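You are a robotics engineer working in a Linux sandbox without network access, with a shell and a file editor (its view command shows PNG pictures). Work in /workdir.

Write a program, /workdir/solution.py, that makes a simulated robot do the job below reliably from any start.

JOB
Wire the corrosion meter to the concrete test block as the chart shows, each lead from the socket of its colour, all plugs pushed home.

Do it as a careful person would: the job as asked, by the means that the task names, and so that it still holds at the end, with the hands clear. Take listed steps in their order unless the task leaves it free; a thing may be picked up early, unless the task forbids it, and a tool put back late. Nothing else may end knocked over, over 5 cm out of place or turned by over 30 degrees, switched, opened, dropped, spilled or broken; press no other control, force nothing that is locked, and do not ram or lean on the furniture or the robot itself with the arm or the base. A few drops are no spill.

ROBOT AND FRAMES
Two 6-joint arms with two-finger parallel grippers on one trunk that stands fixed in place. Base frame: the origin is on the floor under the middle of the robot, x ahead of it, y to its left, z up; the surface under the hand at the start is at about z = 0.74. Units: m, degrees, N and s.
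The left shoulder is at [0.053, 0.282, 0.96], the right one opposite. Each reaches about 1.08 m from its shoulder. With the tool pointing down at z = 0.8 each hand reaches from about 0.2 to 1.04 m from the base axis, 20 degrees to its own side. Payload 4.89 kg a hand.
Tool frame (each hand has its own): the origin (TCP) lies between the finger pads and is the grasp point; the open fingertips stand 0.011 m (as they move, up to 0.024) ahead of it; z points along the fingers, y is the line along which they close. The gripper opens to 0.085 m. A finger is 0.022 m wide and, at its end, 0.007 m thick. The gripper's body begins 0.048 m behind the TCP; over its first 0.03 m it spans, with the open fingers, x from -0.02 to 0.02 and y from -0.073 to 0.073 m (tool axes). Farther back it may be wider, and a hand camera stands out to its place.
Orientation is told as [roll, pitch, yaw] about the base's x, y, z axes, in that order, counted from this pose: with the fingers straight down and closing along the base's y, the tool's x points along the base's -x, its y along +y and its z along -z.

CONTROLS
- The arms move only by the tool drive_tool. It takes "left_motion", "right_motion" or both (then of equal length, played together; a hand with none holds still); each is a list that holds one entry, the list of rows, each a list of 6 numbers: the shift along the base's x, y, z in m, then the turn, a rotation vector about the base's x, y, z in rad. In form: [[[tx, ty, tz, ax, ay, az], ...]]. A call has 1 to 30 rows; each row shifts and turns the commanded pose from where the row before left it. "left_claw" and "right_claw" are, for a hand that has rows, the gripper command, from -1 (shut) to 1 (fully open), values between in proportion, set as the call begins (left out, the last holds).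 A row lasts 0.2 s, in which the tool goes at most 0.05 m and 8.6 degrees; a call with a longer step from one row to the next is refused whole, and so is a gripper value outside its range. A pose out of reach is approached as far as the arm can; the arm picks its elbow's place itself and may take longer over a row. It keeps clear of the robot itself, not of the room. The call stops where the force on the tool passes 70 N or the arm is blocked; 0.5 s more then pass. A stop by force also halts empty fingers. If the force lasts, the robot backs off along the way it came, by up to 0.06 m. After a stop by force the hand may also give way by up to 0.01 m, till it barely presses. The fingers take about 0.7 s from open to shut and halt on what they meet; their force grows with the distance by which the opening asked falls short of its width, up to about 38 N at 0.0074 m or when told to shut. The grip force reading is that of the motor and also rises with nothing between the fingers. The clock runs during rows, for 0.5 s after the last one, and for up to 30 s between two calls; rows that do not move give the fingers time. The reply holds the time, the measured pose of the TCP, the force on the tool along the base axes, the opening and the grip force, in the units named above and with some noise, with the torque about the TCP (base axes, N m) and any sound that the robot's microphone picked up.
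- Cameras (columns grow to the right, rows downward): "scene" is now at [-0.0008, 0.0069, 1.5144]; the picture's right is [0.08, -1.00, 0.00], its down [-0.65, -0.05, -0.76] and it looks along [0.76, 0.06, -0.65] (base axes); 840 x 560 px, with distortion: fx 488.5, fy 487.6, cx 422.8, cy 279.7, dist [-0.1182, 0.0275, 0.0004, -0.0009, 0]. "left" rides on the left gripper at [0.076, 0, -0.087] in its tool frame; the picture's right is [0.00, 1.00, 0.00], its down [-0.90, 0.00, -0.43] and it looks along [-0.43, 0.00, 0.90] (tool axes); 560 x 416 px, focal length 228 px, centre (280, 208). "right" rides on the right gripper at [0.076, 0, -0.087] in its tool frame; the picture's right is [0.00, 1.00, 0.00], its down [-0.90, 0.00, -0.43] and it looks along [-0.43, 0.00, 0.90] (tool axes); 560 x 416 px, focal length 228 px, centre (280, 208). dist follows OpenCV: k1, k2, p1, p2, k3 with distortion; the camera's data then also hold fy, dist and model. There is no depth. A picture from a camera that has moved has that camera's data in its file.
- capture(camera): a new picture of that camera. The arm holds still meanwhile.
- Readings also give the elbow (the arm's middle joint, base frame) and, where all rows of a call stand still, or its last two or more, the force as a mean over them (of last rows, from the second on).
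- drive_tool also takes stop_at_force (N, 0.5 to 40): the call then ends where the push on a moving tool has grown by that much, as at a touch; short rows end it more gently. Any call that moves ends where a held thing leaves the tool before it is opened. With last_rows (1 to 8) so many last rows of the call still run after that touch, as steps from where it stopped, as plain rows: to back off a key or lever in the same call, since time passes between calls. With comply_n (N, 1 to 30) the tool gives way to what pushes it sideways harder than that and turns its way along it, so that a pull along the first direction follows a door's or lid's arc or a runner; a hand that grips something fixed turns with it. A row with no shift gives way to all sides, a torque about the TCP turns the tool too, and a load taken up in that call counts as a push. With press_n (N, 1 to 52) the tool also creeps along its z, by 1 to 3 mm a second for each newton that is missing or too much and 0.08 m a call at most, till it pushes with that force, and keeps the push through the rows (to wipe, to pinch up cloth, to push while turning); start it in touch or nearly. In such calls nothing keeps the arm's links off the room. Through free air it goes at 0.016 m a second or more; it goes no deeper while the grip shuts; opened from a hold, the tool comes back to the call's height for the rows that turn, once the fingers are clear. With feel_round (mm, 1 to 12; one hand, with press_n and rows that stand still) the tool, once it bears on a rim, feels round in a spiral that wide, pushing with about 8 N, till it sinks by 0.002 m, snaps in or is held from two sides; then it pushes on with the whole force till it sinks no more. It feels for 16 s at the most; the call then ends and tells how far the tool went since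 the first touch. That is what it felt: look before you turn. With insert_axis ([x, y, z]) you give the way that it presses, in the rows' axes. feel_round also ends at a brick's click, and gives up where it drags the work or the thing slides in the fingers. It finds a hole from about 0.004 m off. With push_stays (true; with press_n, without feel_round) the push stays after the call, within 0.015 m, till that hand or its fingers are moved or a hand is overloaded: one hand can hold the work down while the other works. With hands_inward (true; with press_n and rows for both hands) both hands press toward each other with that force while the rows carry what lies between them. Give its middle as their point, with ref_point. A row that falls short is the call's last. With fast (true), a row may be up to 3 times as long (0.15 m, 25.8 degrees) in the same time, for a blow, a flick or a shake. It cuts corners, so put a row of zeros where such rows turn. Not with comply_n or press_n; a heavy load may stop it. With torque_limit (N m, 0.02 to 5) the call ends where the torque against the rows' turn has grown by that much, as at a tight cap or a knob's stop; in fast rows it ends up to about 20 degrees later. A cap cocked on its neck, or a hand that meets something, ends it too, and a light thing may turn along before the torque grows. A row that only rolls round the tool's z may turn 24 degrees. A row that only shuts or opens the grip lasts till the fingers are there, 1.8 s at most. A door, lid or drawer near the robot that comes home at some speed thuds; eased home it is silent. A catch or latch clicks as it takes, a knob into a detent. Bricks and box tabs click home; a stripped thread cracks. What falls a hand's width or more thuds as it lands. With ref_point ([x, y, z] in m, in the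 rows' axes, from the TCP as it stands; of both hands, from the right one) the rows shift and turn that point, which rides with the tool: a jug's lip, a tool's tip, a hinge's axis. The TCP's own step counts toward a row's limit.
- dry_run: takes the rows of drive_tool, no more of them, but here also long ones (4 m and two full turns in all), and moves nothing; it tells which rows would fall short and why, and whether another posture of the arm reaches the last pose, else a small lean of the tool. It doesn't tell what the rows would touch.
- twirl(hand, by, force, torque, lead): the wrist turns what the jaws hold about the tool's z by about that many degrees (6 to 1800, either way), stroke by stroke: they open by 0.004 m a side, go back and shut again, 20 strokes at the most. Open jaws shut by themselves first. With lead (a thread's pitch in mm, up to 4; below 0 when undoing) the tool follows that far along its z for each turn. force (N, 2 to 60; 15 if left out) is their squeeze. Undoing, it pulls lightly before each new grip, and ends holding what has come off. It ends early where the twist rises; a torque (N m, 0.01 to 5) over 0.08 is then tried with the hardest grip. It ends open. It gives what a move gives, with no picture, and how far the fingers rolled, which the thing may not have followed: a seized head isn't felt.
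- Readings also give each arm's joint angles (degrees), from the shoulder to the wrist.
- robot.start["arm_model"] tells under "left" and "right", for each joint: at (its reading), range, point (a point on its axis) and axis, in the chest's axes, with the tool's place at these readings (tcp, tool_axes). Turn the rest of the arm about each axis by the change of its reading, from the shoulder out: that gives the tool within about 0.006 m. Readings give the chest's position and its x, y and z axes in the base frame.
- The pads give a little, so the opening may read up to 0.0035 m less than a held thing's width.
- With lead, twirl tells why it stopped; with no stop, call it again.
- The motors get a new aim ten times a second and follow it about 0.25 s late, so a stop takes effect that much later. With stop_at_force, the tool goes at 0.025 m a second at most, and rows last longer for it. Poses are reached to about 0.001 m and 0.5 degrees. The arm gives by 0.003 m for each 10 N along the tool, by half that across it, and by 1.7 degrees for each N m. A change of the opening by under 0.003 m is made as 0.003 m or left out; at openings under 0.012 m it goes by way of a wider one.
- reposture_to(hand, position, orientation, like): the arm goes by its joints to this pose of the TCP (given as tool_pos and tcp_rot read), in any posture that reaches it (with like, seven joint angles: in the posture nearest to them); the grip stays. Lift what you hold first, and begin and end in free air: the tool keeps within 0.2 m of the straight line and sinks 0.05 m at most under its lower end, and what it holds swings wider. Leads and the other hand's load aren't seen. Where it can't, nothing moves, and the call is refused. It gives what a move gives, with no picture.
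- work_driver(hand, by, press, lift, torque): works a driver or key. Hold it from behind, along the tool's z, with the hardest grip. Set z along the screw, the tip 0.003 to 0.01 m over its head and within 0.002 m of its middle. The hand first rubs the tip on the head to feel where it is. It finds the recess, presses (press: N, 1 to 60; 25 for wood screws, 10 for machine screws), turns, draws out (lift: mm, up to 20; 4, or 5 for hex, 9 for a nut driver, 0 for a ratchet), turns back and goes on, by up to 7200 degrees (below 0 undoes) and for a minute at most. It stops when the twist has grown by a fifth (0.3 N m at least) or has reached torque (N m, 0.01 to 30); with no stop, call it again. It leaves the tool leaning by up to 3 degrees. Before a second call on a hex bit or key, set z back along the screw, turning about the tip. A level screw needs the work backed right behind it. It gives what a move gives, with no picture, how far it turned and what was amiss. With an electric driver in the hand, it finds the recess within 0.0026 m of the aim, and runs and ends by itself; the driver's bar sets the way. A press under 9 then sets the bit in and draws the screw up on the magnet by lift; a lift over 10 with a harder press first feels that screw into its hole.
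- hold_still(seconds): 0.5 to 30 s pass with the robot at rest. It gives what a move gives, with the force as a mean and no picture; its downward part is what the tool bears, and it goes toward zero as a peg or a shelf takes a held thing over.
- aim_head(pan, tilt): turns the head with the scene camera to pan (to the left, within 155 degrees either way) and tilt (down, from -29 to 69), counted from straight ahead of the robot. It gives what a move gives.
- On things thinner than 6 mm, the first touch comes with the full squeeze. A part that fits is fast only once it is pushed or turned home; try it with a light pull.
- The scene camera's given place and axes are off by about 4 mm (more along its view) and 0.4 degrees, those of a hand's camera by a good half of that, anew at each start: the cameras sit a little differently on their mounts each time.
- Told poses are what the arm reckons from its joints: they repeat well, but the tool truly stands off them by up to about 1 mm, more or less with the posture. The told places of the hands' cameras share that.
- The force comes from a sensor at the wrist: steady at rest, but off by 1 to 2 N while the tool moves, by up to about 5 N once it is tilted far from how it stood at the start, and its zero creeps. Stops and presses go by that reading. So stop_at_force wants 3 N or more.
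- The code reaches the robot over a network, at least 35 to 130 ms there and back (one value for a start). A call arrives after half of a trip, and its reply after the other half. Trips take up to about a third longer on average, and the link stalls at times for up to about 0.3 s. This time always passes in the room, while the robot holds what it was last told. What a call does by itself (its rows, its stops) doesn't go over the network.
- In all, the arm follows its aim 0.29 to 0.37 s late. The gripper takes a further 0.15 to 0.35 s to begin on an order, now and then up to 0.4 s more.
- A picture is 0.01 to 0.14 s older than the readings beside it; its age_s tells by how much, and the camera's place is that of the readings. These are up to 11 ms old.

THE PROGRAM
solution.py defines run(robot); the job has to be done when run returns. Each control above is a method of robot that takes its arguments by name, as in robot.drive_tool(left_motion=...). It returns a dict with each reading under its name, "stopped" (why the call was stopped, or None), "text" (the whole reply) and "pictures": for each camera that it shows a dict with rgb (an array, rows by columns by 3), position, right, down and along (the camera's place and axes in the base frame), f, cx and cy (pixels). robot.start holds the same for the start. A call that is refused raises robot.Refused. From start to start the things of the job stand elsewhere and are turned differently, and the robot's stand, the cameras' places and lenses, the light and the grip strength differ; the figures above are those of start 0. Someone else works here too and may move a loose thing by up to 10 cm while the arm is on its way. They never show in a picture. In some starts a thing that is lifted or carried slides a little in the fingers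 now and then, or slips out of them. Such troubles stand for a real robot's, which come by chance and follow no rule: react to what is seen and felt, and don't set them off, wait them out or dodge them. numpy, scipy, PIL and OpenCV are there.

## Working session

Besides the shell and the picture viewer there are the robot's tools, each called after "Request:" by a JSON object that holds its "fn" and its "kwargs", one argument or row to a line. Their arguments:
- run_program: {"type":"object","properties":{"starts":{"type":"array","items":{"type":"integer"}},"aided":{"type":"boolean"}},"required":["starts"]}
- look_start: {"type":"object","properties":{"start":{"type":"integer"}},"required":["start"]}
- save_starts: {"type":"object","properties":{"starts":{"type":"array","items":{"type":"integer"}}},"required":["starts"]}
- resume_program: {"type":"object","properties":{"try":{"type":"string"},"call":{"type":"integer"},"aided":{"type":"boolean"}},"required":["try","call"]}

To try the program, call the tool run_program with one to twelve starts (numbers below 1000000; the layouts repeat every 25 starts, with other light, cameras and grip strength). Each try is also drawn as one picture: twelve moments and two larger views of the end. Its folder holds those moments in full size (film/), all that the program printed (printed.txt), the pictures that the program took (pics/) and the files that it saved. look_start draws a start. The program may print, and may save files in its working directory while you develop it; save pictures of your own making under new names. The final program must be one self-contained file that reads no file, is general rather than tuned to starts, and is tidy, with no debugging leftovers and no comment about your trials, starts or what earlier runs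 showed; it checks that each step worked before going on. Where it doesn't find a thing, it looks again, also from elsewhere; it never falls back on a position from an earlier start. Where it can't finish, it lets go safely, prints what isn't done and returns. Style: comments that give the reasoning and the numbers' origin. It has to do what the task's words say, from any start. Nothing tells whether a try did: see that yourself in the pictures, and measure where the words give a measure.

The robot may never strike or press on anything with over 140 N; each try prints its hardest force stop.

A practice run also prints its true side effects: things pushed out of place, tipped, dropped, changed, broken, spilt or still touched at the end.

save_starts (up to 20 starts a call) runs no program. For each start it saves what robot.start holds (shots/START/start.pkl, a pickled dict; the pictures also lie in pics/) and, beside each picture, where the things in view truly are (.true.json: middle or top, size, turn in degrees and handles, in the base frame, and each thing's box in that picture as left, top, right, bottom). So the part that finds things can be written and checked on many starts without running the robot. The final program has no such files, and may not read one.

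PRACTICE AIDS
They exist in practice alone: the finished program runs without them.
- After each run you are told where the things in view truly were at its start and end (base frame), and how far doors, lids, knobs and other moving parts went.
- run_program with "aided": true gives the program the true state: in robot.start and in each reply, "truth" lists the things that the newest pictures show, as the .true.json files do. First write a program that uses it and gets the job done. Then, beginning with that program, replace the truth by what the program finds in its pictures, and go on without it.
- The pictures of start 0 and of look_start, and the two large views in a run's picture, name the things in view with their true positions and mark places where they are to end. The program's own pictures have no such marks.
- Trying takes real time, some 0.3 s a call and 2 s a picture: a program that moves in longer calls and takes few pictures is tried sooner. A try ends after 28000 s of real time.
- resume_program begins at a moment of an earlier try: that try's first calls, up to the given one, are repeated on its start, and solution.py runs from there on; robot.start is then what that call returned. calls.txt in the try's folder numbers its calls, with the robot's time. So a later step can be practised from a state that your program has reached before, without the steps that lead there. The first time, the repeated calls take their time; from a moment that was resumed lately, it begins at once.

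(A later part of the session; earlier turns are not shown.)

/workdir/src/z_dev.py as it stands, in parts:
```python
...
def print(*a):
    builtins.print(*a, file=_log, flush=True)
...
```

```bash
cd /workdir; for s in 2 3 11 14; do echo "== $s"; grep -v -E "push .* False|hover|short -?0.00[0-2]. width 0.0(12[7-9]|319)" runs/009_start$s/log.txt | grep -v -E "push .* True|probe True" | cut -c1-130 | tail -n +4; done
```

```text
== 2
[13][14]move green block [ 0.86  -0.212] -74 s0.94 c0.00 of 8
[15][16]move blue meter [0.804 0.252] 103 s1.00 c0.00 of 8
   short 0.0006 width 0.0324
[18][19]move blue meter [0.765 0.22 ] 134 s1.00 c0.00 of 8
   short 0.0010 width 0.032
[21][22]move blue block [ 0.842 -0.323] -84 s1.00 c0.00 of 8
   short 0.0002 width 0.032
[24][25]move red block [ 0.806 -0.311] -82 s0.99 c0.00 of 8
   short -0.0002 width 0.032
[27][28]move green block [ 0.86  -0.213] -73 s0.95 c0.00 of 8
[29][30]move green block [ 0.86  -0.213] -73 s0.95 c0.00 of 8
[31][32]wire white block [ 0.675 -0.175] -93 s1.00 c0.00 of 8
[34][35][36]   hold [ 1.9 -0.4 -1.1 -0.5] s0.52
[38][39][40][41]wire blue meter [0.709 0.207] 138 s1.00 c0.00 of 7
[43][44][45]   hold [ 0.8 -0.2  0.2 -0.4] s0.89
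[46]   probe False [ 6.1 -0.2  0.5] [-0.3 -0.5  0. ]
[47]   feel False [12.8 -0.6  1.4] [-1.4  0.1  0.6] [0.7, -11.8, 0.2]
[48][49][50][51]move green block [ 0.859 -0.213] -73 s0.94 c0.00 of 6
[52][53]wire red meter [0.734 0.26 ] 105 s0.99 c0.00 of 6
[55][56][57]   hold [ 1.6 -0.4  0.1 -0.2] s0.86
[58]   probe False [ 6.  -0.5  0.5] [-1.1  0.3  0.3]
[59]   feel False [12.6 -1.   1.3] [-1.2  0.1  0.7] [1.1, -11.8, 0.0]
[60][61][62][63]wire blue block [ 0.749 -0.32 ] -92 s1.00 c0.00 of 5
   short 0.0007 width 0.0131
[65][66][67]   hold [ 0.4 -0.5  0.4  0. ] s0.92
[69][70][71][72]wire red block [ 0.713 -0.305] -103 s1.00 c0.00 of 4
   short -0.0002 width 0.0131
[74][75][76]   hold [ 0.3 -0.5  0.2 -0.9] s0.89
[78][79][80][81]wire green meter [0.78  0.354] 95 s0.97 c0.00 of 3
[83][84][85]   hold [ 1.  -0.1  0.3  1.7] s0.94
[87][88][89][90]wire white meter [0.694 0.372] 90 s0.97 c0.00 of 2
[92][93][94]   hold [ 2.6 -0.3 -1.  -0.1] s0.47
[96][97][98][99]move green block [ 0.859 -0.208] -78 s0.98 c0.00 of 1
[100][101]move green block [ 0.859 -0.208] -78 s0.98 c0.00 of 1
[102][103]move green block [ 0.859 -0.208] -78 s0.98 c0.00 of 1
END t 490.8 calls 338 [['blue', 'green', 'red', 'white'], ['blue', 'red', 'white']]
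== 3
[13][14]move blue meter [0.811 0.332] 85 s0.99 c0.00 of 8
[16][17]move blue block [ 0.784 -0.239] -86 s0.99 c0.00 of 8
[19][20]move red meter [0.781 0.176] 87 s1.00 c0.00 of 8
[22][23]move red block [ 0.803 -0.393] -86 s1.00 c0.00 of 8
[25][26]wire green block [ 0.603 -0.259] -97 s0.99 c0.00 of 8
[28][29][30]   hold [ 1.2  0.8 -0.2 -1.4] s0.94
[31]   probe False [ 5.5  0.1 -0.3] [ 0.6  0.8 -0.5]
[32]   feel False [12.7 -0.1  1.1] [-0.5  0.7 -0.3] [0.2, -11.5, 0.0]
[33][34][35][36]wire blue block [ 0.714 -0.237] -95 s1.00 c0.00 of 7
   short -0.0011 width 0.0132
[38][39][40]   hold [0.3 0.8 0.1 0.6] s0.94
[42][43][44][45]move blue meter [0.752 0.212] 76 s0.99 c0.00 of 6
[47][48]wire red meter [0.71  0.107] 79 s0.98 c0.00 of 6
[50][51][52]   hold [ 1.2 -0.2  0.1 -0.3] s0.72
[53]   probe False [ 3.6 -0.3  0.6] [ 0.4 -0.9  0.5]
[54]   feel False [13.6 -0.2  1.6] [-2.  -1.3 -0.1] [0.2, -10.9, 0.0]
[55][56][57][58]move blue meter [0.814 0.102] 101 s0.56 c0.00 of 5
[59][60]move blue meter [0.814 0.102] 101 s0.56 c0.00 of 5
[61][62]move blue meter [0.814 0.102] 101 s0.56 c0.00 of 5
[63][64]move blue meter [0.814 0.102] 101 s0.56 c0.00 of 5
[65][66]wire white meter [0.63  0.189] 100 s0.99 c0.00 of 5
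[68][69][70]   hold [ 1.9 -0.4 -1.3  1.3] s0.44
[72][73][74][75]wire white block [ 0.661 -0.374] -88 s0.99 c0.00 of 3
[77][78][79]   hold [ 1.6  0.8 -0.8  1.3] s0.58
[81][82][83][84]wire green meter [0.663 0.242] 84 s0.94 c0.00 of 3
[86][87][88]   hold [ 0.9 -0.4  0.3  1.7] s0.89
[89]   probe False [ 5.9 -0.4 -0.2] [-1.1 -0.1 -0.2]
[90]   feel False [12.9 -0.9  0.9] [-1.4  0.   0.3] [0.6, -11.1, 0.3]
[91][92][93][94]wire red block [ 0.717 -0.418] -125 s1.00 c0.00 of 1
   short -0.0017 width 0.0132
[96][97][98]   hold [-1.   0.7  0.7  0.7] s0.77
[100][101][102][103]Not done: no plug in sight
END t 505.9 calls 344 [['green', 'red', 'white'], ['blue', 'green', 'red', 'white']]
== 11
[13][14]move blue block [ 0.802 -0.218] -84 s1.00 c0.00 of 8
[16][17]move red meter [0.81 0.15] 70 s0.97 c0.00 of 8
[18][19]move red meter [0.81 0.15] 70 s0.97 c0.00 of 8
[20][21]move red meter [0.81 0.15] 70 s0.97 c0.00 of 8
[22][23]wire blue block [ 0.722 -0.218] -95 s1.00 c0.00 of 8
   short -0.0004 width 0.0132
[25][26][27]   hold [ 0.5  0.2  0.6 -1.3] s0.80
[28]   probe False [ 5.9 -0.1 -0.2] [0.2 0.  1.2]
[29]   feel False [12.6  0.1  0.9] [-1.2  0.7  0.2] [-0.4, -10.7, 0.2]
[30][31][32][33]move blue meter [0.764 0.209] 83 s1.00 c0.00 of 7
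[35][36]wire white block [ 0.632 -0.28 ] -94 s1.00 c0.00 of 7
[38][39][40]   hold [ 1.9  0.2 -0.5  2. ] s0.43
[42][43][44][45]move red meter [0.804 0.14 ] 63 s1.00 c0.00 of 6
[46][47]wire green meter [0.727 0.204] 70 s0.99 c0.00 of 6
[49][50][51]   hold [ 0.1 -0.4  0.2 -0.6] s0.91
[53][54][55][56]wire blue meter [0.645 0.205] 95 s1.00 c0.00 of 5
   short -0.0007 width 0.0132
[58][59][60]   hold [-0.2 -0.2  0.8 -0. ] s0.80
[62][63][64][65]wire green block [ 0.68  -0.355] -90 s0.98 c0.00 of 4
[67][68][69]   hold [ 0.3  0.1  0.2 -0.4] s0.86
[71][72][73][74]wire red block [ 0.746 -0.422] -91 s1.00 c0.00 of 3
[76][77][78]   hold [ 0.   0.1  0.5 -1.1] s0.81
[80][81][82][83]wire white meter [0.668 0.287] 85 s1.00 c0.00 of 2
   short -0.0003 width 0.0132
[85][86][87]   hold [ 2.1 -0.4 -0.9  3.1] s0.31
[89][90][91][92]move red meter [0.798 0.13 ] 67 s1.00 c0.00 of 1
   short 0.0300
[94][95]move red meter [0.798 0.13 ] 68 s1.00 c0.00 of 1
   short 0.0388
[97][98]move red meter [0.799 0.13 ] 68 s1.00 c0.00 of 1
   short 0.0168
[100][101]move red meter [0.798 0.13 ] 67 s1.00 c0.00 of 1
   short 0.0177
[103][104]move red meter [0.798 0.13 ] 67 s1.00 c0.00 of 1
   short 0.0173
END t 478.9 calls 348 [['blue', 'green', 'white'], ['blue', 'green', 'red', 'white']]
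== 14
[13][14]move blue meter [0.801 0.291] 89 s1.00 c0.00 of 8
[16][17]move blue block [ 0.816 -0.28 ] -90 s0.98 c0.00 of 8
[19][20]move red block [ 0.81  -0.368] -85 s1.00 c0.00 of 8
[22][23]wire white block [ 0.662 -0.204] -89 s1.00 c0.00 of 8
[25][26][27]   hold [ 1.6 -0.  -0.7  0.8] s0.53
[29][30][31][32]wire green block [ 0.699 -0.227] -95 s0.97 c0.00 of 7
[34][35][36]   hold [-0.3  0.1  0.4 -1.1] s0.94
[38][39][40][41]wire blue block [ 0.769 -0.28 ] -98 s1.00 c0.00 of 6
[43][44][45]   hold [ 0.1  0.1  0.8 -1.2] s0.88
[47][48][49][50]wire blue meter [0.776 0.258] 90 s1.00 c0.00 of 5
[52][53][54]   hold [ 0.3 -0.5  0.5 -2.8] s0.96
[55]   probe False [ 2.2  0.3 -0.2] [ 0.  -0.3  0.9]
[56]   feel False [ 8.4 -1.1  2.4] [-2.4  0.2  0.6] [0.9, -12.0, 0.4]
[57][58][59][60]wire red meter [0.785 0.178] 73 s1.00 c0.00 of 4
   short -0.0011 width 0.0132
[62][63][64]   hold [-0.4 -0.3  0.8  1.3] s0.83
[65]   probe False [ 6.7 -0.2 -1.1] [-0.8 -1.   0.1]
[66]   feel False [13.4 -0.5 -0.4] [-2.1  0.   0.5] [0.4, -11.7, 0.4]
[67][68][69][70]wire white meter [0.648 0.356] 92 s0.98 c0.00 of 3
[72][73][74]   hold [ 0.9 -0.6 -0.7  0.3] s0.51
[76][77][78][79]wire green meter [0.742 0.297] 84 s0.98 c0.00 of 2
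[81][82][83]   hold [-0.6 -0.5  0.4  1.1] s0.99
[85][86][87][88]wire red block [ 0.771 -0.381] -79 s1.00 c0.00 of 1
[90][91][92]   hold [-0.4  0.   0.6 -0.4] s0.87
[94][95]END t 451.2 calls 316 [['blue', 'green', 'red', 'white'], ['blue', 'green', 'red', 'white']]
```

```bash
cd /workdir && sed -n '/wire blue meter/,/wire red/p' runs/009_start14/log.txt | cut -c1-120; cat > t10.py <<'E'
import re,glob,sys,numpy as np
for d in sorted(glob.glob(sys.argv[1])):
    t=open(d+'/log.txt').read(); out=[]
    for blk in t.split('wire ')[1:]:
        pr=re.search(r'probe (\w+) \[(.*?)\]',blk)
        if not pr: continue
        P=re.findall(r'push (\d+) (\w+) \[(.*?)\]',blk); sn=[p[0] for p in P if p[1]=='True']
        z=[float(x) for x in P[-1][2].split()]; p0=[float(x) for x in pr.group(2).split()]
        out.append('%s%s %2s %4.1f %4.1f>%4.1f'%(blk.split()[1][0],pr.group(1)[0],sn[0] if sn else '--',z[0],p0[2],z[2]))
    print(d[-7:],'|'.join(out))
E
python3 t10.py 'runs/009*'; grep -h '!!\|SLIP' runs/009*/log.txt | cut -c1-200 | head; grep -h -o '^.*\(block\|meter\) \[.*' runs/009*/log.txt | grep -v "wire\|move" | sed 's/\[[0-9]*\]//g'
```

```text
[47][48][49][50]wire blue meter [0.776 0.258] 90 s1.00 c0.00 of 5
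[51]   hover [0.7759 0.2601] 89 s1.00 c0.00
   short 0.0009 width 0.0128
[52][53][54]   hold [ 0.3 -0.5  0.5 -2.8] s0.96
[55]   probe False [ 2.2  0.3 -0.2] [ 0.  -0.3  0.9]
[56]   feel False [ 8.4 -1.1  2.4] [-2.4  0.2  0.6] [0.9, -12.0, 0.4]
   push 15 False [ 8.4 -1.1  2.3] [-2.   0.1  0. ]
   push 22 False [ 8.6 -1.2  2.3] [-2.  -0.1  0.8]
   push 28 False [ 8.7 -1.2  1.9] [-2.8  0.2  0.4]
   push 34 False [ 9.3 -1.3  1.9] [-4.5 -0.1  1.3]
   push 40 False [11.6 -1.2  1.3] [-1.8  0.9  2.1]
[57][58][59][60]wire red meter [0.785 0.178] 73 s1.00 c0.00 of 4
start10 mF 34 19.9  1.2> 2.0|bT 34 20.0 -0.5>-0.5|bF 28 21.4 -0.2>-0.2|mT 15 16.2  0.6> 0.9|mT 15 15.8  1.5> 1.5|bT 15 19.9 -1.2>-1.1|bT 22 21.1 -0.8>-0.5|mF 22 17.4  0.6> 1.7
start11 bF 34 20.4 -0.2> 0.4|bT 22 19.8 -0.9>-0.4|mT 15 18.3  0.2> 0.3|mT 28 19.4 -0.1>-0.1|bT 22 18.4 -1.3>-0.6|bT 15 19.1 -0.7>-0.4|mT 15 18.2 -1.4>-0.9
start12 bF 22 20.5 -0.1>-4.0|bT 15 18.7 -0.6>-0.4|mT 15 17.2 -0.1>-0.3|mT 15 17.0  0.4> 0.2|mT 22 18.2  0.2> 0.2|bT 15 19.1 -0.4>-0.3|mF 34 20.1  0.2> 0.7|bT 15 19.0 -0.6>-0.3
start13 bF 28 18.5  0.7> 0.9|mT 15 19.1  0.1>-0.0|mT 15 19.1  0.3> 0.2|bT 15 17.9  0.3> 0.8|mT 15 18.3  0.4> 0.5|bT 15 17.4  0.6> 0.7|mT 15 17.9 -0.2> 0.1|bT 15 17.5  0.7> 0.4
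start14 bT 22 19.5 -0.1> 0.4|bT 15 18.9 -0.3>-0.2|bT 28 20.3  0.4>-0.1|mF -- 11.6 -0.2> 1.3|mF 22 19.4 -1.1>-0.0|mT 28 20.2  0.0> 0.1|mT 22 19.0 -0.3> 0.2|bT 15 19.3 -0.5>-0.2
_start2 bT 22 19.9  0.2> 0.7|mF 34 19.2  0.5> 1.0|mF 28 18.8  0.5> 0.9|bT 15 19.4 -0.5>-0.1|bT 28 19.9  0.0> 0.5|mT 15 17.8 -0.4> 0.1|mT 15 18.5  0.1> 0.1
_start3 bF 34 19.9 -0.3> 0.8|bT 15 18.6 -0.9> 0.0|mF 28 19.4  0.6> 0.6|mT 15 18.8 -0.3> 0.5|bT 15 19.3  0.4>-0.0|mF 28 19.7 -0.2> 1.3|bT 15 18.5  0.2> 0.2
_start4 mF 28 20.6  0.7> 1.6|bF 15 17.7 -0.5> 1.5|mT 15 17.7  0.1> 0.7|bF 28 19.2 -0.0> 0.2|mF 22 18.3  0.7> 1.5|mT 15 17.2  0.0> 0.1|bT 15 18.0 -0.2> 0.1|bF 15 18.0 -0.0> 1.7
_start6 mF 34 19.9  0.3> 0.9|mT 22 19.1  0.0> 0.1|bT 15 18.9 -0.1>-0.3|bT 15 18.1 -0.3>-0.3|mF 40 22.5  0.7>-1.0|mF 34 17.5  0.0>-0.3|bF 28 20.3  1.1>-2.2|bT 22 18.6 -0.6>-0.4
_start7 bF 34 18.9  0.2> 0.6|bF 22 17.9 -0.2> 0.5|mT 15 19.3  0.0> 0.0|bT 15 17.8 -0.1>-0.2|bT 15 18.3 -0.1> 0.0|mT 15 18.5  0.1>-0.1|mF 34 20.1 -0.1> 0.5|mT 15 18.4  0.2>-0.1
_start8 bF 28 19.0 -0.2> 2.6|bF 22 17.7  0.6> 2.6|mF 28 20.1 -0.6> 0.3|mT 22 18.7 -1.2>-0.5|bF 28 19.0  0.4> 2.6|mF 22 18.4 -0.4> 1.0|bF 34 20.0 -0.5> 2.6|mT 15 18.4  0.5> 0.3
_start9 bT 15 18.3  0.2> 0.1|bT 22 19.0 -1.2>-0.0|mT 15 16.9  0.3> 0.2|bF 22 18.9 -0.5> 0.3|bT 22 18.5 -0.3> 0.2|mF 34 20.0  0.0> 0.7|mT 22 18.3 -0.6>-0.2|mF 22 18.6 -0.7> 1.0
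block [ 0.8209 -0.3355  0.7912] 0.13 [ 0.6 -0.1 -1.2  1.  -1.7 -2.7] 0.16
meter [ 0.8195 -0.0154  0.7883] -0.17 [ 0.3 -1.7  1.8 -2.5 -0.   0.7] 0.15
block [ 0.8204 -0.2343  0.7905] 0.24 [ 0.6  3.1 -3.2  1.1  1.3  2.3] 0.12
meter [0.8209 0.0857 0.7904] 0.15 [ 0.2 -1.9  3.7  2.9  1.3  2.4] 0.08
block [ 0.8203 -0.1856  0.7905] 0.07 [-1.7 -0.9  0.  -3.2 -1.7  0.8] 0.13
meter [0.8198 0.136  0.7898] 0.26 [ 1.3  2.7  1.   1.  -0.3 -3.1] 0.1
block [ 0.8204 -0.1322  0.7895] 0.01 [ 1.9 -1.   1.9  2.  10.5 -1.5] 0.12
meter [0.82   0.1848 0.7899] -0.3 [ 3.3  1.4  6.8  6.8  0.9 -1.2] 0.11
block [ 0.8694 -0.1843  0.7901] 0.03 [ 0.3  1.7 -0.3  5.3 -2.5  0.3] 0.11
meter [0.8692 0.1358 0.7899] 0.09 [ 2.4 -0.3 -2.5  2.   1.  -2.6] 0.07
block [ 0.8696 -0.1854  0.7899] -0.07 [ 3.1 -1.  -0.7 -2.8 -4.8 -1.9] 0.08
meter [0.8689 0.1357 0.7895] -0.04 [ 2.6 -1.9  0.5 -1.8 -2.2 -1.4] 0.09
block [ 0.8197 -0.2335  0.7901] 0.21 [ 0.4  0.7 -0.6  2.7  1.6 -0.8] 0.1
meter [0.8197 0.0849 0.7896] 0.18 [-2.2  0.7  0.1 -1.4 -3.5 -0.3] 0.1
block [ 0.82   -0.2353  0.7895] -0.16 [-1.   0.7  3.3 -0.1 -0.8  0.5] 0.11
meter [0.8203 0.0864 0.789 ] -0.01 [ 1.   2.2 -4.3 -1.6 -5.2  0.8] 0.15
block [ 0.8208 -0.2343  0.7906] 0.0 [ 0.4 -1.  -0.4 -1.9  4.   0.7] 0.14
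meter [0.8201 0.0848 0.7901] 0.02 [ 0.8 -0.6 -0.3  1.1 -2.4  0.2] 0.11
block [ 0.8202 -0.2834  0.7902] 0.21 [ 0.4  1.8 -2.4  3.6 -0.9  3.9] 0.1
meter [0.82   0.0359 0.79  ] 0.07 [ 0.9 -2.2 -7.1 -0.7 -0.9  5.5] 0.09
block [ 0.8199 -0.2857  0.7876] -0.05 [ 0.   0.5 -2.3 -2.6 -1.8  1.5] 0.1
meter [0.8198 0.0343 0.7898] -0.21 [ 0.4 -1.6  0.6  1.1 -0.7 -0.9] 0.11
block [ 0.8198 -0.3361  0.7899] 0.15 [-0.8 -0.4  4.7  0.7 -5.9  0.8] 0.15
meter [ 0.8205 -0.0148  0.7898] -0.12 [ 1.1  1.1  0.6  0.6  1.1 -0.5] 0.12
```

```bash
cd /workdir && cat build.sh && wc -l src/* && cat src/a_core.py src/b_see.py
```

```text
#!/bin/bash
cd /workdir
if [ "$1" = final ]; then cat src/[a-d]_*.py | grep -v '#DEV' > solution.py; else cat src/[a-d]_*.py src/z_dev.py > solution.py; fi
python3 -c "import ast;ast.parse(open('/workdir/solution.py').read())" && wc -l solution.py
   74 src/a_core.py
  325 src/b_see.py
   77 src/c_arm.py
  353 src/d_job.py
   35 src/z_dev.py
  864 total
"""Wire the corrosion meter to the concrete test block as the chart shows.

The left hand serves the meter and the right hand the block. Only the hand cameras are
used: they see the small parts from near by, and the arms never block them.
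Lengths are in m, angles in degrees and forces in N.
"""
from dataclasses import dataclass
from itertools import permutations

import cv2
import numpy as np
from scipy.optimize import least_squares
from scipy.spatial.transform import Rotation
from scipy.special import expit

UP = np.array([0.0, 0.0, 1.0])

# The bench and the two panels. The sizes of all parts are measured from pictures of them.
BENCH = 0.74            # height of the bench top
BENCH_FRONT = 0.25      # from the panels' faces to the bench's front edge
SOCKET_HEIGHT = 0.05    # above the bench
SOCKET_PITCH = 0.05
DISC_RADIUS = 0.0125    # of the coloured disc round a socket
CASE = np.array([[0.0, -0.125, -SOCKET_HEIGHT], [0.15, 0.125, 0.062]])  # either device, from its row's middle
COLOURS = ("green", "blue", "white", "red")   # the meter's sockets, from left to right

# The chart's four terminal dots, and the piece of each line that rises straight from its dot.
CHART_HEIGHT = 0.158
CHART_PITCH = 0.084
CHART_DOT = 0.011
CHART_STUB = (0.016, 0.018, 0.020)

# A plug, along its axis from the middle of its square body.
BODY_LENGTH = 0.032
BODY_WIDTH = 0.013
PIN_TIP = 0.034
RELIEF_END = -0.026
LYING = BENCH + BODY_WIDTH / 2

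# The gripper.
OPEN = 0.085
FINGERTIP = 0.0235      # ahead of the TCP while the fingers are nearly shut
FINGER_WIDTH = 0.022


def unit(vectors):
    return vectors / np.linalg.norm(vectors, axis=-1, keepdims=True)


def heading(yaw):
    return np.array([np.cos(np.radians(yaw)), np.sin(np.radians(yaw)), 0.0])


def wrap(angle):
    return (angle + 180) % 360 - 180


def frame(yaw, pitch=0.0):
    """Axes (as columns) whose x points along yaw and rises by pitch."""
    return Rotation.from_euler("ZY", [yaw, -pitch], degrees=True).as_matrix()


FINGERS_DOWN = np.diag([-1.0, 1.0, -1.0])


def tool_axes(yaw, tilt):
    """The tool facing along yaw, its camera behind it and its fingers tilted forward."""
    return frame(yaw, tilt) @ FINGERS_DOWN


def box_corners(low, high):
    return np.array(np.meshgrid(*zip(low, high))).reshape(3, -1).T


# ---------------------------------------------------------------- pictures

class View:
    """One picture of a hand camera. mount is the camera's error: a shift and a turn in its own axes."""

    def __init__(self, picture, mount):
        self.rgb = picture["rgb"].astype(np.float32)
        # In logarithms, brightness and colour cast are offsets that drop out of differences.
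        self.log = np.log(cv2.GaussianBlur(self.rgb, (0, 0), 0.7) + 8)
        self.told = np.array(picture["position"]), np.array([picture[k] for k in ("right", "down", "along")])
        self.focal = picture["f"]
        self.middle = np.array([picture["cx"], picture["cy"]]) - 0.5
        self.remount(mount)

    def remount(self, mount):
        place, axes = self.told
        self.place = place + mount[:3] @ axes
        self.axes = Rotation.from_rotvec(mount[3:]).as_matrix() @ axes

    def pixels(self, points):
        seen = (points - self.place) @ self.axes.T
        return self.middle + self.focal * seen[..., :2] / np.maximum(seen[..., 2:], 1e-3)

    def contains(self, points):
        pixels = self.pixels(points)
        return bool(((pixels > 0) & (pixels < self.rgb.shape[1::-1])).all())

    def rays(self):
        rows, columns = np.indices(self.rgb.shape[:2])
        slopes = (np.dstack([columns, rows]) - self.middle) / self.focal
        return np.dstack([slopes, np.ones_like(rows)]) @ self.axes

    def shows_box(self, origin, axes, low, high):
        """Mask of the pixels whose rays pass through a box."""
        start, ways = (self.place - origin) @ axes, self.rays() @ axes + 1e-12
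        first, second = (low - start) / ways, (high - start) / ways
        return np.minimum(first, second).max(2).clip(0) < np.maximum(first, second).min(2)


def sample(image, pixels, outside=0.0):
    shape = pixels.shape[:-1]
    places = pixels.reshape(-1, shape[-1], 2).astype(np.float32)
    values = cv2.remap(image, places, None, cv2.INTER_LINEAR, borderValue=[outside] * 4)
    return values.reshape(shape + image.shape[2:])


def level_grid(low, high, z, step):
    x, y = np.meshgrid(np.arange(low[0], high[0], step), np.arange(low[1], high[1], step), indexing="ij")
    return np.dstack([x, y, np.full_like(x, z)])


# ---------------------------------------------------------------- sockets and chart

# Weights on red, green and blue under which each disc stands out from its panel.
TINTS = {"green": (-0.5, 1, -0.5), "blue": (-1, 0, 1), "red": (1, -1, 0),
         "white": (1 / 3,) * 3, "grey": (-1 / 3,) * 3}


@dataclass
class Row:
    """Four upright discs side by side; yaw is the way into their face."""
    centre: np.ndarray
    yaw: float
    pitch: float = SOCKET_PITCH

    def disc(self, index):
        return self.centre + (1.5 - index) * self.pitch * heading(self.yaw + 90)

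    def rim(self, index, radius, count):
        angles = np.arange(count) * 2 * np.pi / count
        ring = np.outer(np.cos(angles), heading(self.yaw + 90)) + np.outer(np.sin(angles), UP)
        return self.disc(index) + radius * ring

    def local(self, points):
        return (points - self.centre) @ frame(self.yaw)


def find_row(view, tints, height, pitch, radius, x_range):
    """The best row of discs at that height above the bench, and the contrast of its faintest disc."""
    step = 0.002
    grid = level_grid((x_range[0], -0.7), (x_range[1], 0.7), BENCH + height, step)
    ring = Row(np.zeros(3), 0, 0).rim(0, radius, 8)
    inner, outer = (np.array([sample(view.log, view.pixels(grid + scale * r), np.nan) for r in ring])
                    for scale in (0.52, 1.32))
    # Lettering or a line may spoil one sample inside a disc and two outside it.
    contrast = {tint: np.sort(inner @ TINTS[tint], 0)[1] - np.sort(outer @ TINTS[tint], 0)[-3] for tint in set(tints)}
    in_view = np.isfinite(outer).all((0, 3))
    best, best_score = None, -np.inf
    for yaw in range(-24, 25, 2):
        discs = []
        for index, tint in enumerate(tints):
            shift = Row(np.zeros(3), yaw, pitch).disc(index) / step
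            discs.append(cv2.warpAffine(np.where(in_view, contrast[tint], -1).astype(np.float32),
                                        np.float32([[1, 0, -shift[1]], [0, 1, -shift[0]]]),
                                        in_view.shape[::-1], borderValue=-1))
        score = np.min(discs, 0) + 0.1 * np.mean(discs, 0)
        cell = np.unravel_index(score.argmax(), score.shape)
        if score[cell] > best_score:
            best, best_score = Row(grid[cell], yaw, pitch), score[cell]
    return best, best_score


def edge_offsets(image, pixels, normals, reach):
    """How far along each normal the image falls most steeply, to a fraction of a pixel."""
    steps = np.arange(-reach - 1, reach + 1.01, 0.25)
    profile = sample(image, pixels[:, None] + steps[:, None] * normals[:, None])
    fall = profile[:, :-8] - profile[:, 8:]
    near_peak = np.abs(np.arange(fall.shape[1]) - fall.argmax(1)[:, None]) <= 8
    weight = np.maximum(fall - 0.6 * fall.max(1, keepdims=True), 0) * near_peak + 1e-9
    return weight @ steps[4:-4] / weight.sum(1)


def sight_discs(view, tints, row):
    """(index, rim pixels, outward normals) for each disc that the open fingers leave in view."""
    discs = []
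    for index, tint in enumerate(tints):
        rim = view.pixels(row.rim(index, DISC_RADIUS, 24))
        normals = unit(np.roll(rim, 1, 0) - np.roll(rim, -1, 0))[:, ::-1] * [1, -1]
        normals *= np.sign(((rim - rim.mean(0)) * normals).sum(1))[:, None]
        # The open fingers fill the picture below row 240, but for 80 px to each side of its middle.
        sideways, lowest = np.abs(rim[:, 0] - view.middle[0]).max(), rim[:, 1].max()
        if lowest < 232 and sideways < 260 or lowest < 350 and sideways < 70:
            discs.append((index, view.rgb @ np.float32(TINTS[tint]), rim, normals))
    if not discs:
        return []
    # The row is known to a few millimetres only, so first slide all rims together onto the discs.
    shifts = np.mgrid[-14:15, -14:15].reshape(2, -1).T[:, None]
    fit = sum((sample(image, rim + shifts - 1.5 * normals) - sample(image, rim + shifts + 1.5 * normals)).sum(1)
              for _, image, rim, normals in discs)
    shift = shifts[fit.argmax()]
    return [(index, rim + shift + normals * edge_offsets(image, rim + shift, normals, 3)[:, None], normals)
            for index, image, rim, normals in discs]


def calibrate(views, tints, row):
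    """Fit the row and the camera's mount to views from several sides; also gives the misfit in px."""
    # The mount is good to about 2.5 mm and 0.25 degrees; a rim pixel is trusted to about 1 px.
    spread = np.array([0.0025] * 3 + [np.radians(0.25)] * 3)
    state = np.r_[row.centre, row.yaw, DISC_RADIUS, np.zeros(6)]

    def misfit(state):
        row = Row(state[:3], state[3])
        errors = [state[5:] / spread, [(state[2] - BENCH - SOCKET_HEIGHT) / 0.001]]
        for view, discs in zip(views, sightings):
            view.remount(state[5:])
            errors += [((view.pixels(row.rim(index, state[4], 24)) - rim) * normals).sum(1)
                       for index, rim, normals in discs]
        return np.concatenate(errors)

    for _ in range(2):
        sightings = [sight_discs(view, tints, row) for view in views]
        fit = least_squares(misfit, state, loss="soft_l1", x_scale=np.r_[[0.001] * 3, 1, 0.001, spread])
        state, row = fit.x, Row(fit.x[:3], fit.x[3])
    return row, state[5:], np.median(np.abs(fit.fun))


def read_chart(view, face):
    """The colours on the block's terminals from left to right, or None if the chart isn't clear."""
    dots, contrast = find_row(view, ["grey"] * 4, CHART_HEIGHT, CHART_PITCH, CHART_DOT, (face + 0.1, face + 0.35))
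    tints = []
    for index in range(4):
        # A patch of paper just over the dot, with the line somewhere in it.
        across = dots.disc(index) + np.outer(np.linspace(-0.015, 0.015, 31), heading(dots.yaw + 90))
        patch = sample(view.log, view.pixels(across + np.outer(CHART_STUB, UP)[:, None])).mean(0)
        change = patch - np.median(patch, 0)
        tints.append({colour: (change @ TINTS[colour]).max() for colour in ("green", "blue", "red")})
    # The white line has no tint: it is the one that is left.
    orders = sorted(((sum(tint.get(colour, 0) for tint, colour in zip(tints, order)), order)
                     for order in permutations(COLOURS)), reverse=True)
    print("chart", round(contrast, 2), dots, [round(o[0], 2) for o in orders[:2]])  #DEV
    return orders[0][1] if contrast > 0.3 and orders[0][0] - orders[1][0] > 0.15 else None


# ---------------------------------------------------------------- plugs

@dataclass
class Plug:
    colour: str
    centre: np.ndarray   # of the body
    yaw: float           # the way that the pin points
    score: float = 0.0   # how well its outline fits, 0 to 1
    covered: float = 0.0  # the share of its body that other leads hide


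def round_part(start, end, start_radius, end_radius):
    angles = np.arange(8) * np.pi / 4
    return np.array([(x, radius * np.cos(a), radius * np.sin(a))
                     for x, radius in ((start, start_radius), (end, end_radius)) for a in angles])


HALF_BODY = np.array([BODY_LENGTH, BODY_WIDTH, BODY_WIDTH]) / 2
BODY = np.vstack([box_corners(bevel - HALF_BODY, HALF_BODY - bevel) for bevel in 0.0012 * (1 - np.eye(3))])
RELIEF = round_part(-HALF_BODY[0], RELIEF_END, 0.0045, 0.003)
CORD_END = round_part(RELIEF_END, RELIEF_END - 0.014, 0.002, 0.002)
PIN = round_part(HALF_BODY[0], PIN_TIP, 0.002, 0.002)


def outside_by(view, corners, pixels):
    """How far (px) each pixel lies outside the outline of a convex part; below 0 inside."""
    corners = view.pixels(corners)
    hull = corners[cv2.convexHull(corners.astype(np.float32), returnPoints=False)[:, 0]]
    normals = unit(np.roll(hull, -1, 0) - hull)[:, ::-1] * [1, -1]
    return (pixels @ normals.T - (hull * normals).sum(1)).max(1)


class LeadMaps:
    """How strongly each pixel of a view shows each lead's colour; hidden marks the pixels to ignore."""

    def __init__(self, view, hidden, bench):
        self.view = view
        self.visible = (~hidden).astype(np.float32)
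        tone = self.bench_tone(view.log, bench)
        change = view.log - tone
        red, blue, light = change[..., 0] - change[..., 1], change[..., 2] - change[..., 1], change.mean(2)
        # Each map is scaled to about 1 by how that colour differs from the green bench.
        # White lacks the bench's green, of which glare leaves little; the black fingers lack it too.
        neutral = (red + blue) / np.maximum(tone @ np.float32([-1, 2, -1]), 0.12)
        pale = (red > -0.02) & (red < 0.35) & (blue > 0.01) & (blue < 0.3)
        strengths = {"red": (red - 0.2) / 0.7,
                     "green": np.minimum(-red / 0.36, -blue / 0.28),
                     "blue": np.minimum(blue - 0.1, blue - red - 0.1) / 0.45,
                     "white": pale * np.minimum(neutral + light.clip(0) - 0.2, (light + 0.55) / 0.3)}
        self.maps = {colour: strength.clip(0, 1) * self.visible for colour, strength in strengths.items()}

    @staticmethod
    def bench_tone(log, bench):
        """The bench's own colour at each pixel: a local mean that weeds out what lies on it."""
        def blur(image):
            small = cv2.resize(image, None, fx=0.25, fy=0.25, interpolation=cv2.INTER_AREA)
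            return cv2.resize(cv2.GaussianBlur(small, (0, 0), 4), log.shape[1::-1])

        tone = usual = np.median(log[bench], 0)
        for spread in (0.3, 0.15, 0.1):
            change = log - tone
            oddness = np.linalg.norm(change - 0.8 * change.mean(2, keepdims=True), axis=2)
            weight = (bench / (1 + (oddness / spread) ** 4)).astype(np.float32)
            tone = (blur(log * weight[..., None]) + 1e-3 * usual) / (blur(weight)[..., None] + 1e-3)
        return tone

    def others(self, colour):
        return np.max([strength for other, strength in self.maps.items() if other != colour], 0)

    def fit(self, colour, pose, start, steps, prior=lambda state: []):
        """Fit a plug's outline; pose turns a state into its centre and axes. Gives state, score, covered."""
        def distance(state, parts):
            centre, axes = pose(state)
            return np.min([outside_by(self.view, centre + part @ axes.T, pixels) for part in parts], 0)

        def misfit(state):
            drawn = expit(-distance(state, (BODY, RELIEF, CORD_END)) / 0.6)
            return np.r_[weight * (drawn - shown), prior(state)]

        state, others = np.array(start, float), self.others(colour)
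        for margin in (7, 4):
            centre, axes = pose(state)
            corners = self.view.pixels(centre + np.r_[BODY, CORD_END, PIN] @ axes.T)
            low = np.clip(corners.min(0) - margin, 0, None).astype(int)
            high = np.minimum(corners.max(0) + margin, self.visible.shape[::-1]).astype(int)
            pixels = np.mgrid[low[0]:high[0], low[1]:high[1]].reshape(2, -1).T
            if len(pixels):
                pixels = pixels[distance(state, (BODY, RELIEF, PIN)) < margin]
            if len(pixels) < 50 or not self.view.contains(centre + np.r_[BODY, RELIEF] @ axes.T):
                return state, 0.0, 0.0
            at = pixels[:, 1], pixels[:, 0]
            body = distance(state, (BODY,)) < -1
            # Another lead may lie over this one, so where it shows nothing is known.
            weight = self.visible[at] * (1 - 2 * others[at]).clip(0)
            shown = self.maps[colour][at]
            level = np.percentile(shown[body], 70) if body.any() else 0
            shown = (shown / max(level, 0.45)).clip(0, 1)
            state = least_squares(misfit, state, x_scale=steps, max_nfev=15).x
        body = distance(state, (BODY,)) < -1
        around = distance(state, (BODY, RELIEF, CORD_END)) > 1.5
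        relief = (distance(state, (RELIEF, CORD_END)) < 0) & (distance(state, (BODY,)) > 1)

        def mean(part):
            # What is hidden counts half against a plug.
            return (weight * shown)[part].sum() / ((weight[part] + 1).sum() / 2 + 1e-6)

        score = (mean(body) - 2 * mean(around)) * min(1.0, 0.5 + mean(relief))
        return state, score, (others[at][body] > 0.5).mean() if body.any() else 0.0

    def lying_plugs(self, colour, low, high):
        """The plugs of a colour that lie on the bench between the corners low and high."""
        step = 0.001
        grid = level_grid(low, high, LYING, step)
        pixels = self.view.pixels(grid)
        # Over 11 mm a body fills the window, while a cord 4 mm thick fills under half of it.
        filled = cv2.blur(sample(self.maps[colour], pixels), (11, 11))
        plugs = []
        for _ in range(5):
            cell = np.unravel_index(filled.argmax(), filled.shape)
            if filled[cell] < 0.4:
                break
            cv2.circle(filled, (int(cell[1]), int(cell[0])), 26, 0, -1)
            centre, yaw = self.long_axis(colour, grid[cell])
            fits = [self.fit(colour, lambda s: (np.r_[s[:2], LYING], frame(s[2])),
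                             (*centre[:2], yaw + turn), (step, step, 3)) for turn in (0, 180)]
            state, score, covered = max(fits, key=lambda fit: fit[1])
            print("    cand", colour, state.round(3), [round(f[1], 2) for f in fits], round(covered, 2)) if VERBOSE else None  #DEV
            plug = Plug(colour, np.r_[state[:2], LYING], wrap(state[2]), score, covered)
            if score > 0.45:
                plugs.append(plug)
        return distinct(plugs)

    def long_axis(self, colour, near):
        """Rough middle and direction of the body that contains the point near."""
        body = level_grid((-0.015, -0.005), (0.0151, 0.0051), 0, 0.0025).reshape(-1, 3)
        tries = [(near + along * heading(yaw) + across * heading(yaw + 90), yaw) for yaw in range(0, 180, 10)
                 for along in np.arange(-0.012, 0.0121, 0.003) for across in (-0.002, 0, 0.002)]
        turned = {yaw: body @ frame(yaw).T for yaw in range(0, 180, 10)}
        points = np.array([centre + turned[yaw] for centre, yaw in tries])
        shown = self.maps[colour] + 0.4 * self.others(colour)
        return tries[sample(shown, self.view.pixels(points)).sum(1).argmax()]


def distinct(plugs):
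    """The plugs by falling score, without second sightings of the same one."""
    kept = []
    for plug in sorted(plugs, key=lambda plug: -plug.score):
        if all(other.colour != plug.colour or np.linalg.norm(other.centre - plug.centre) > 0.02 for other in kept):
            kept.append(plug)
    return kept
```

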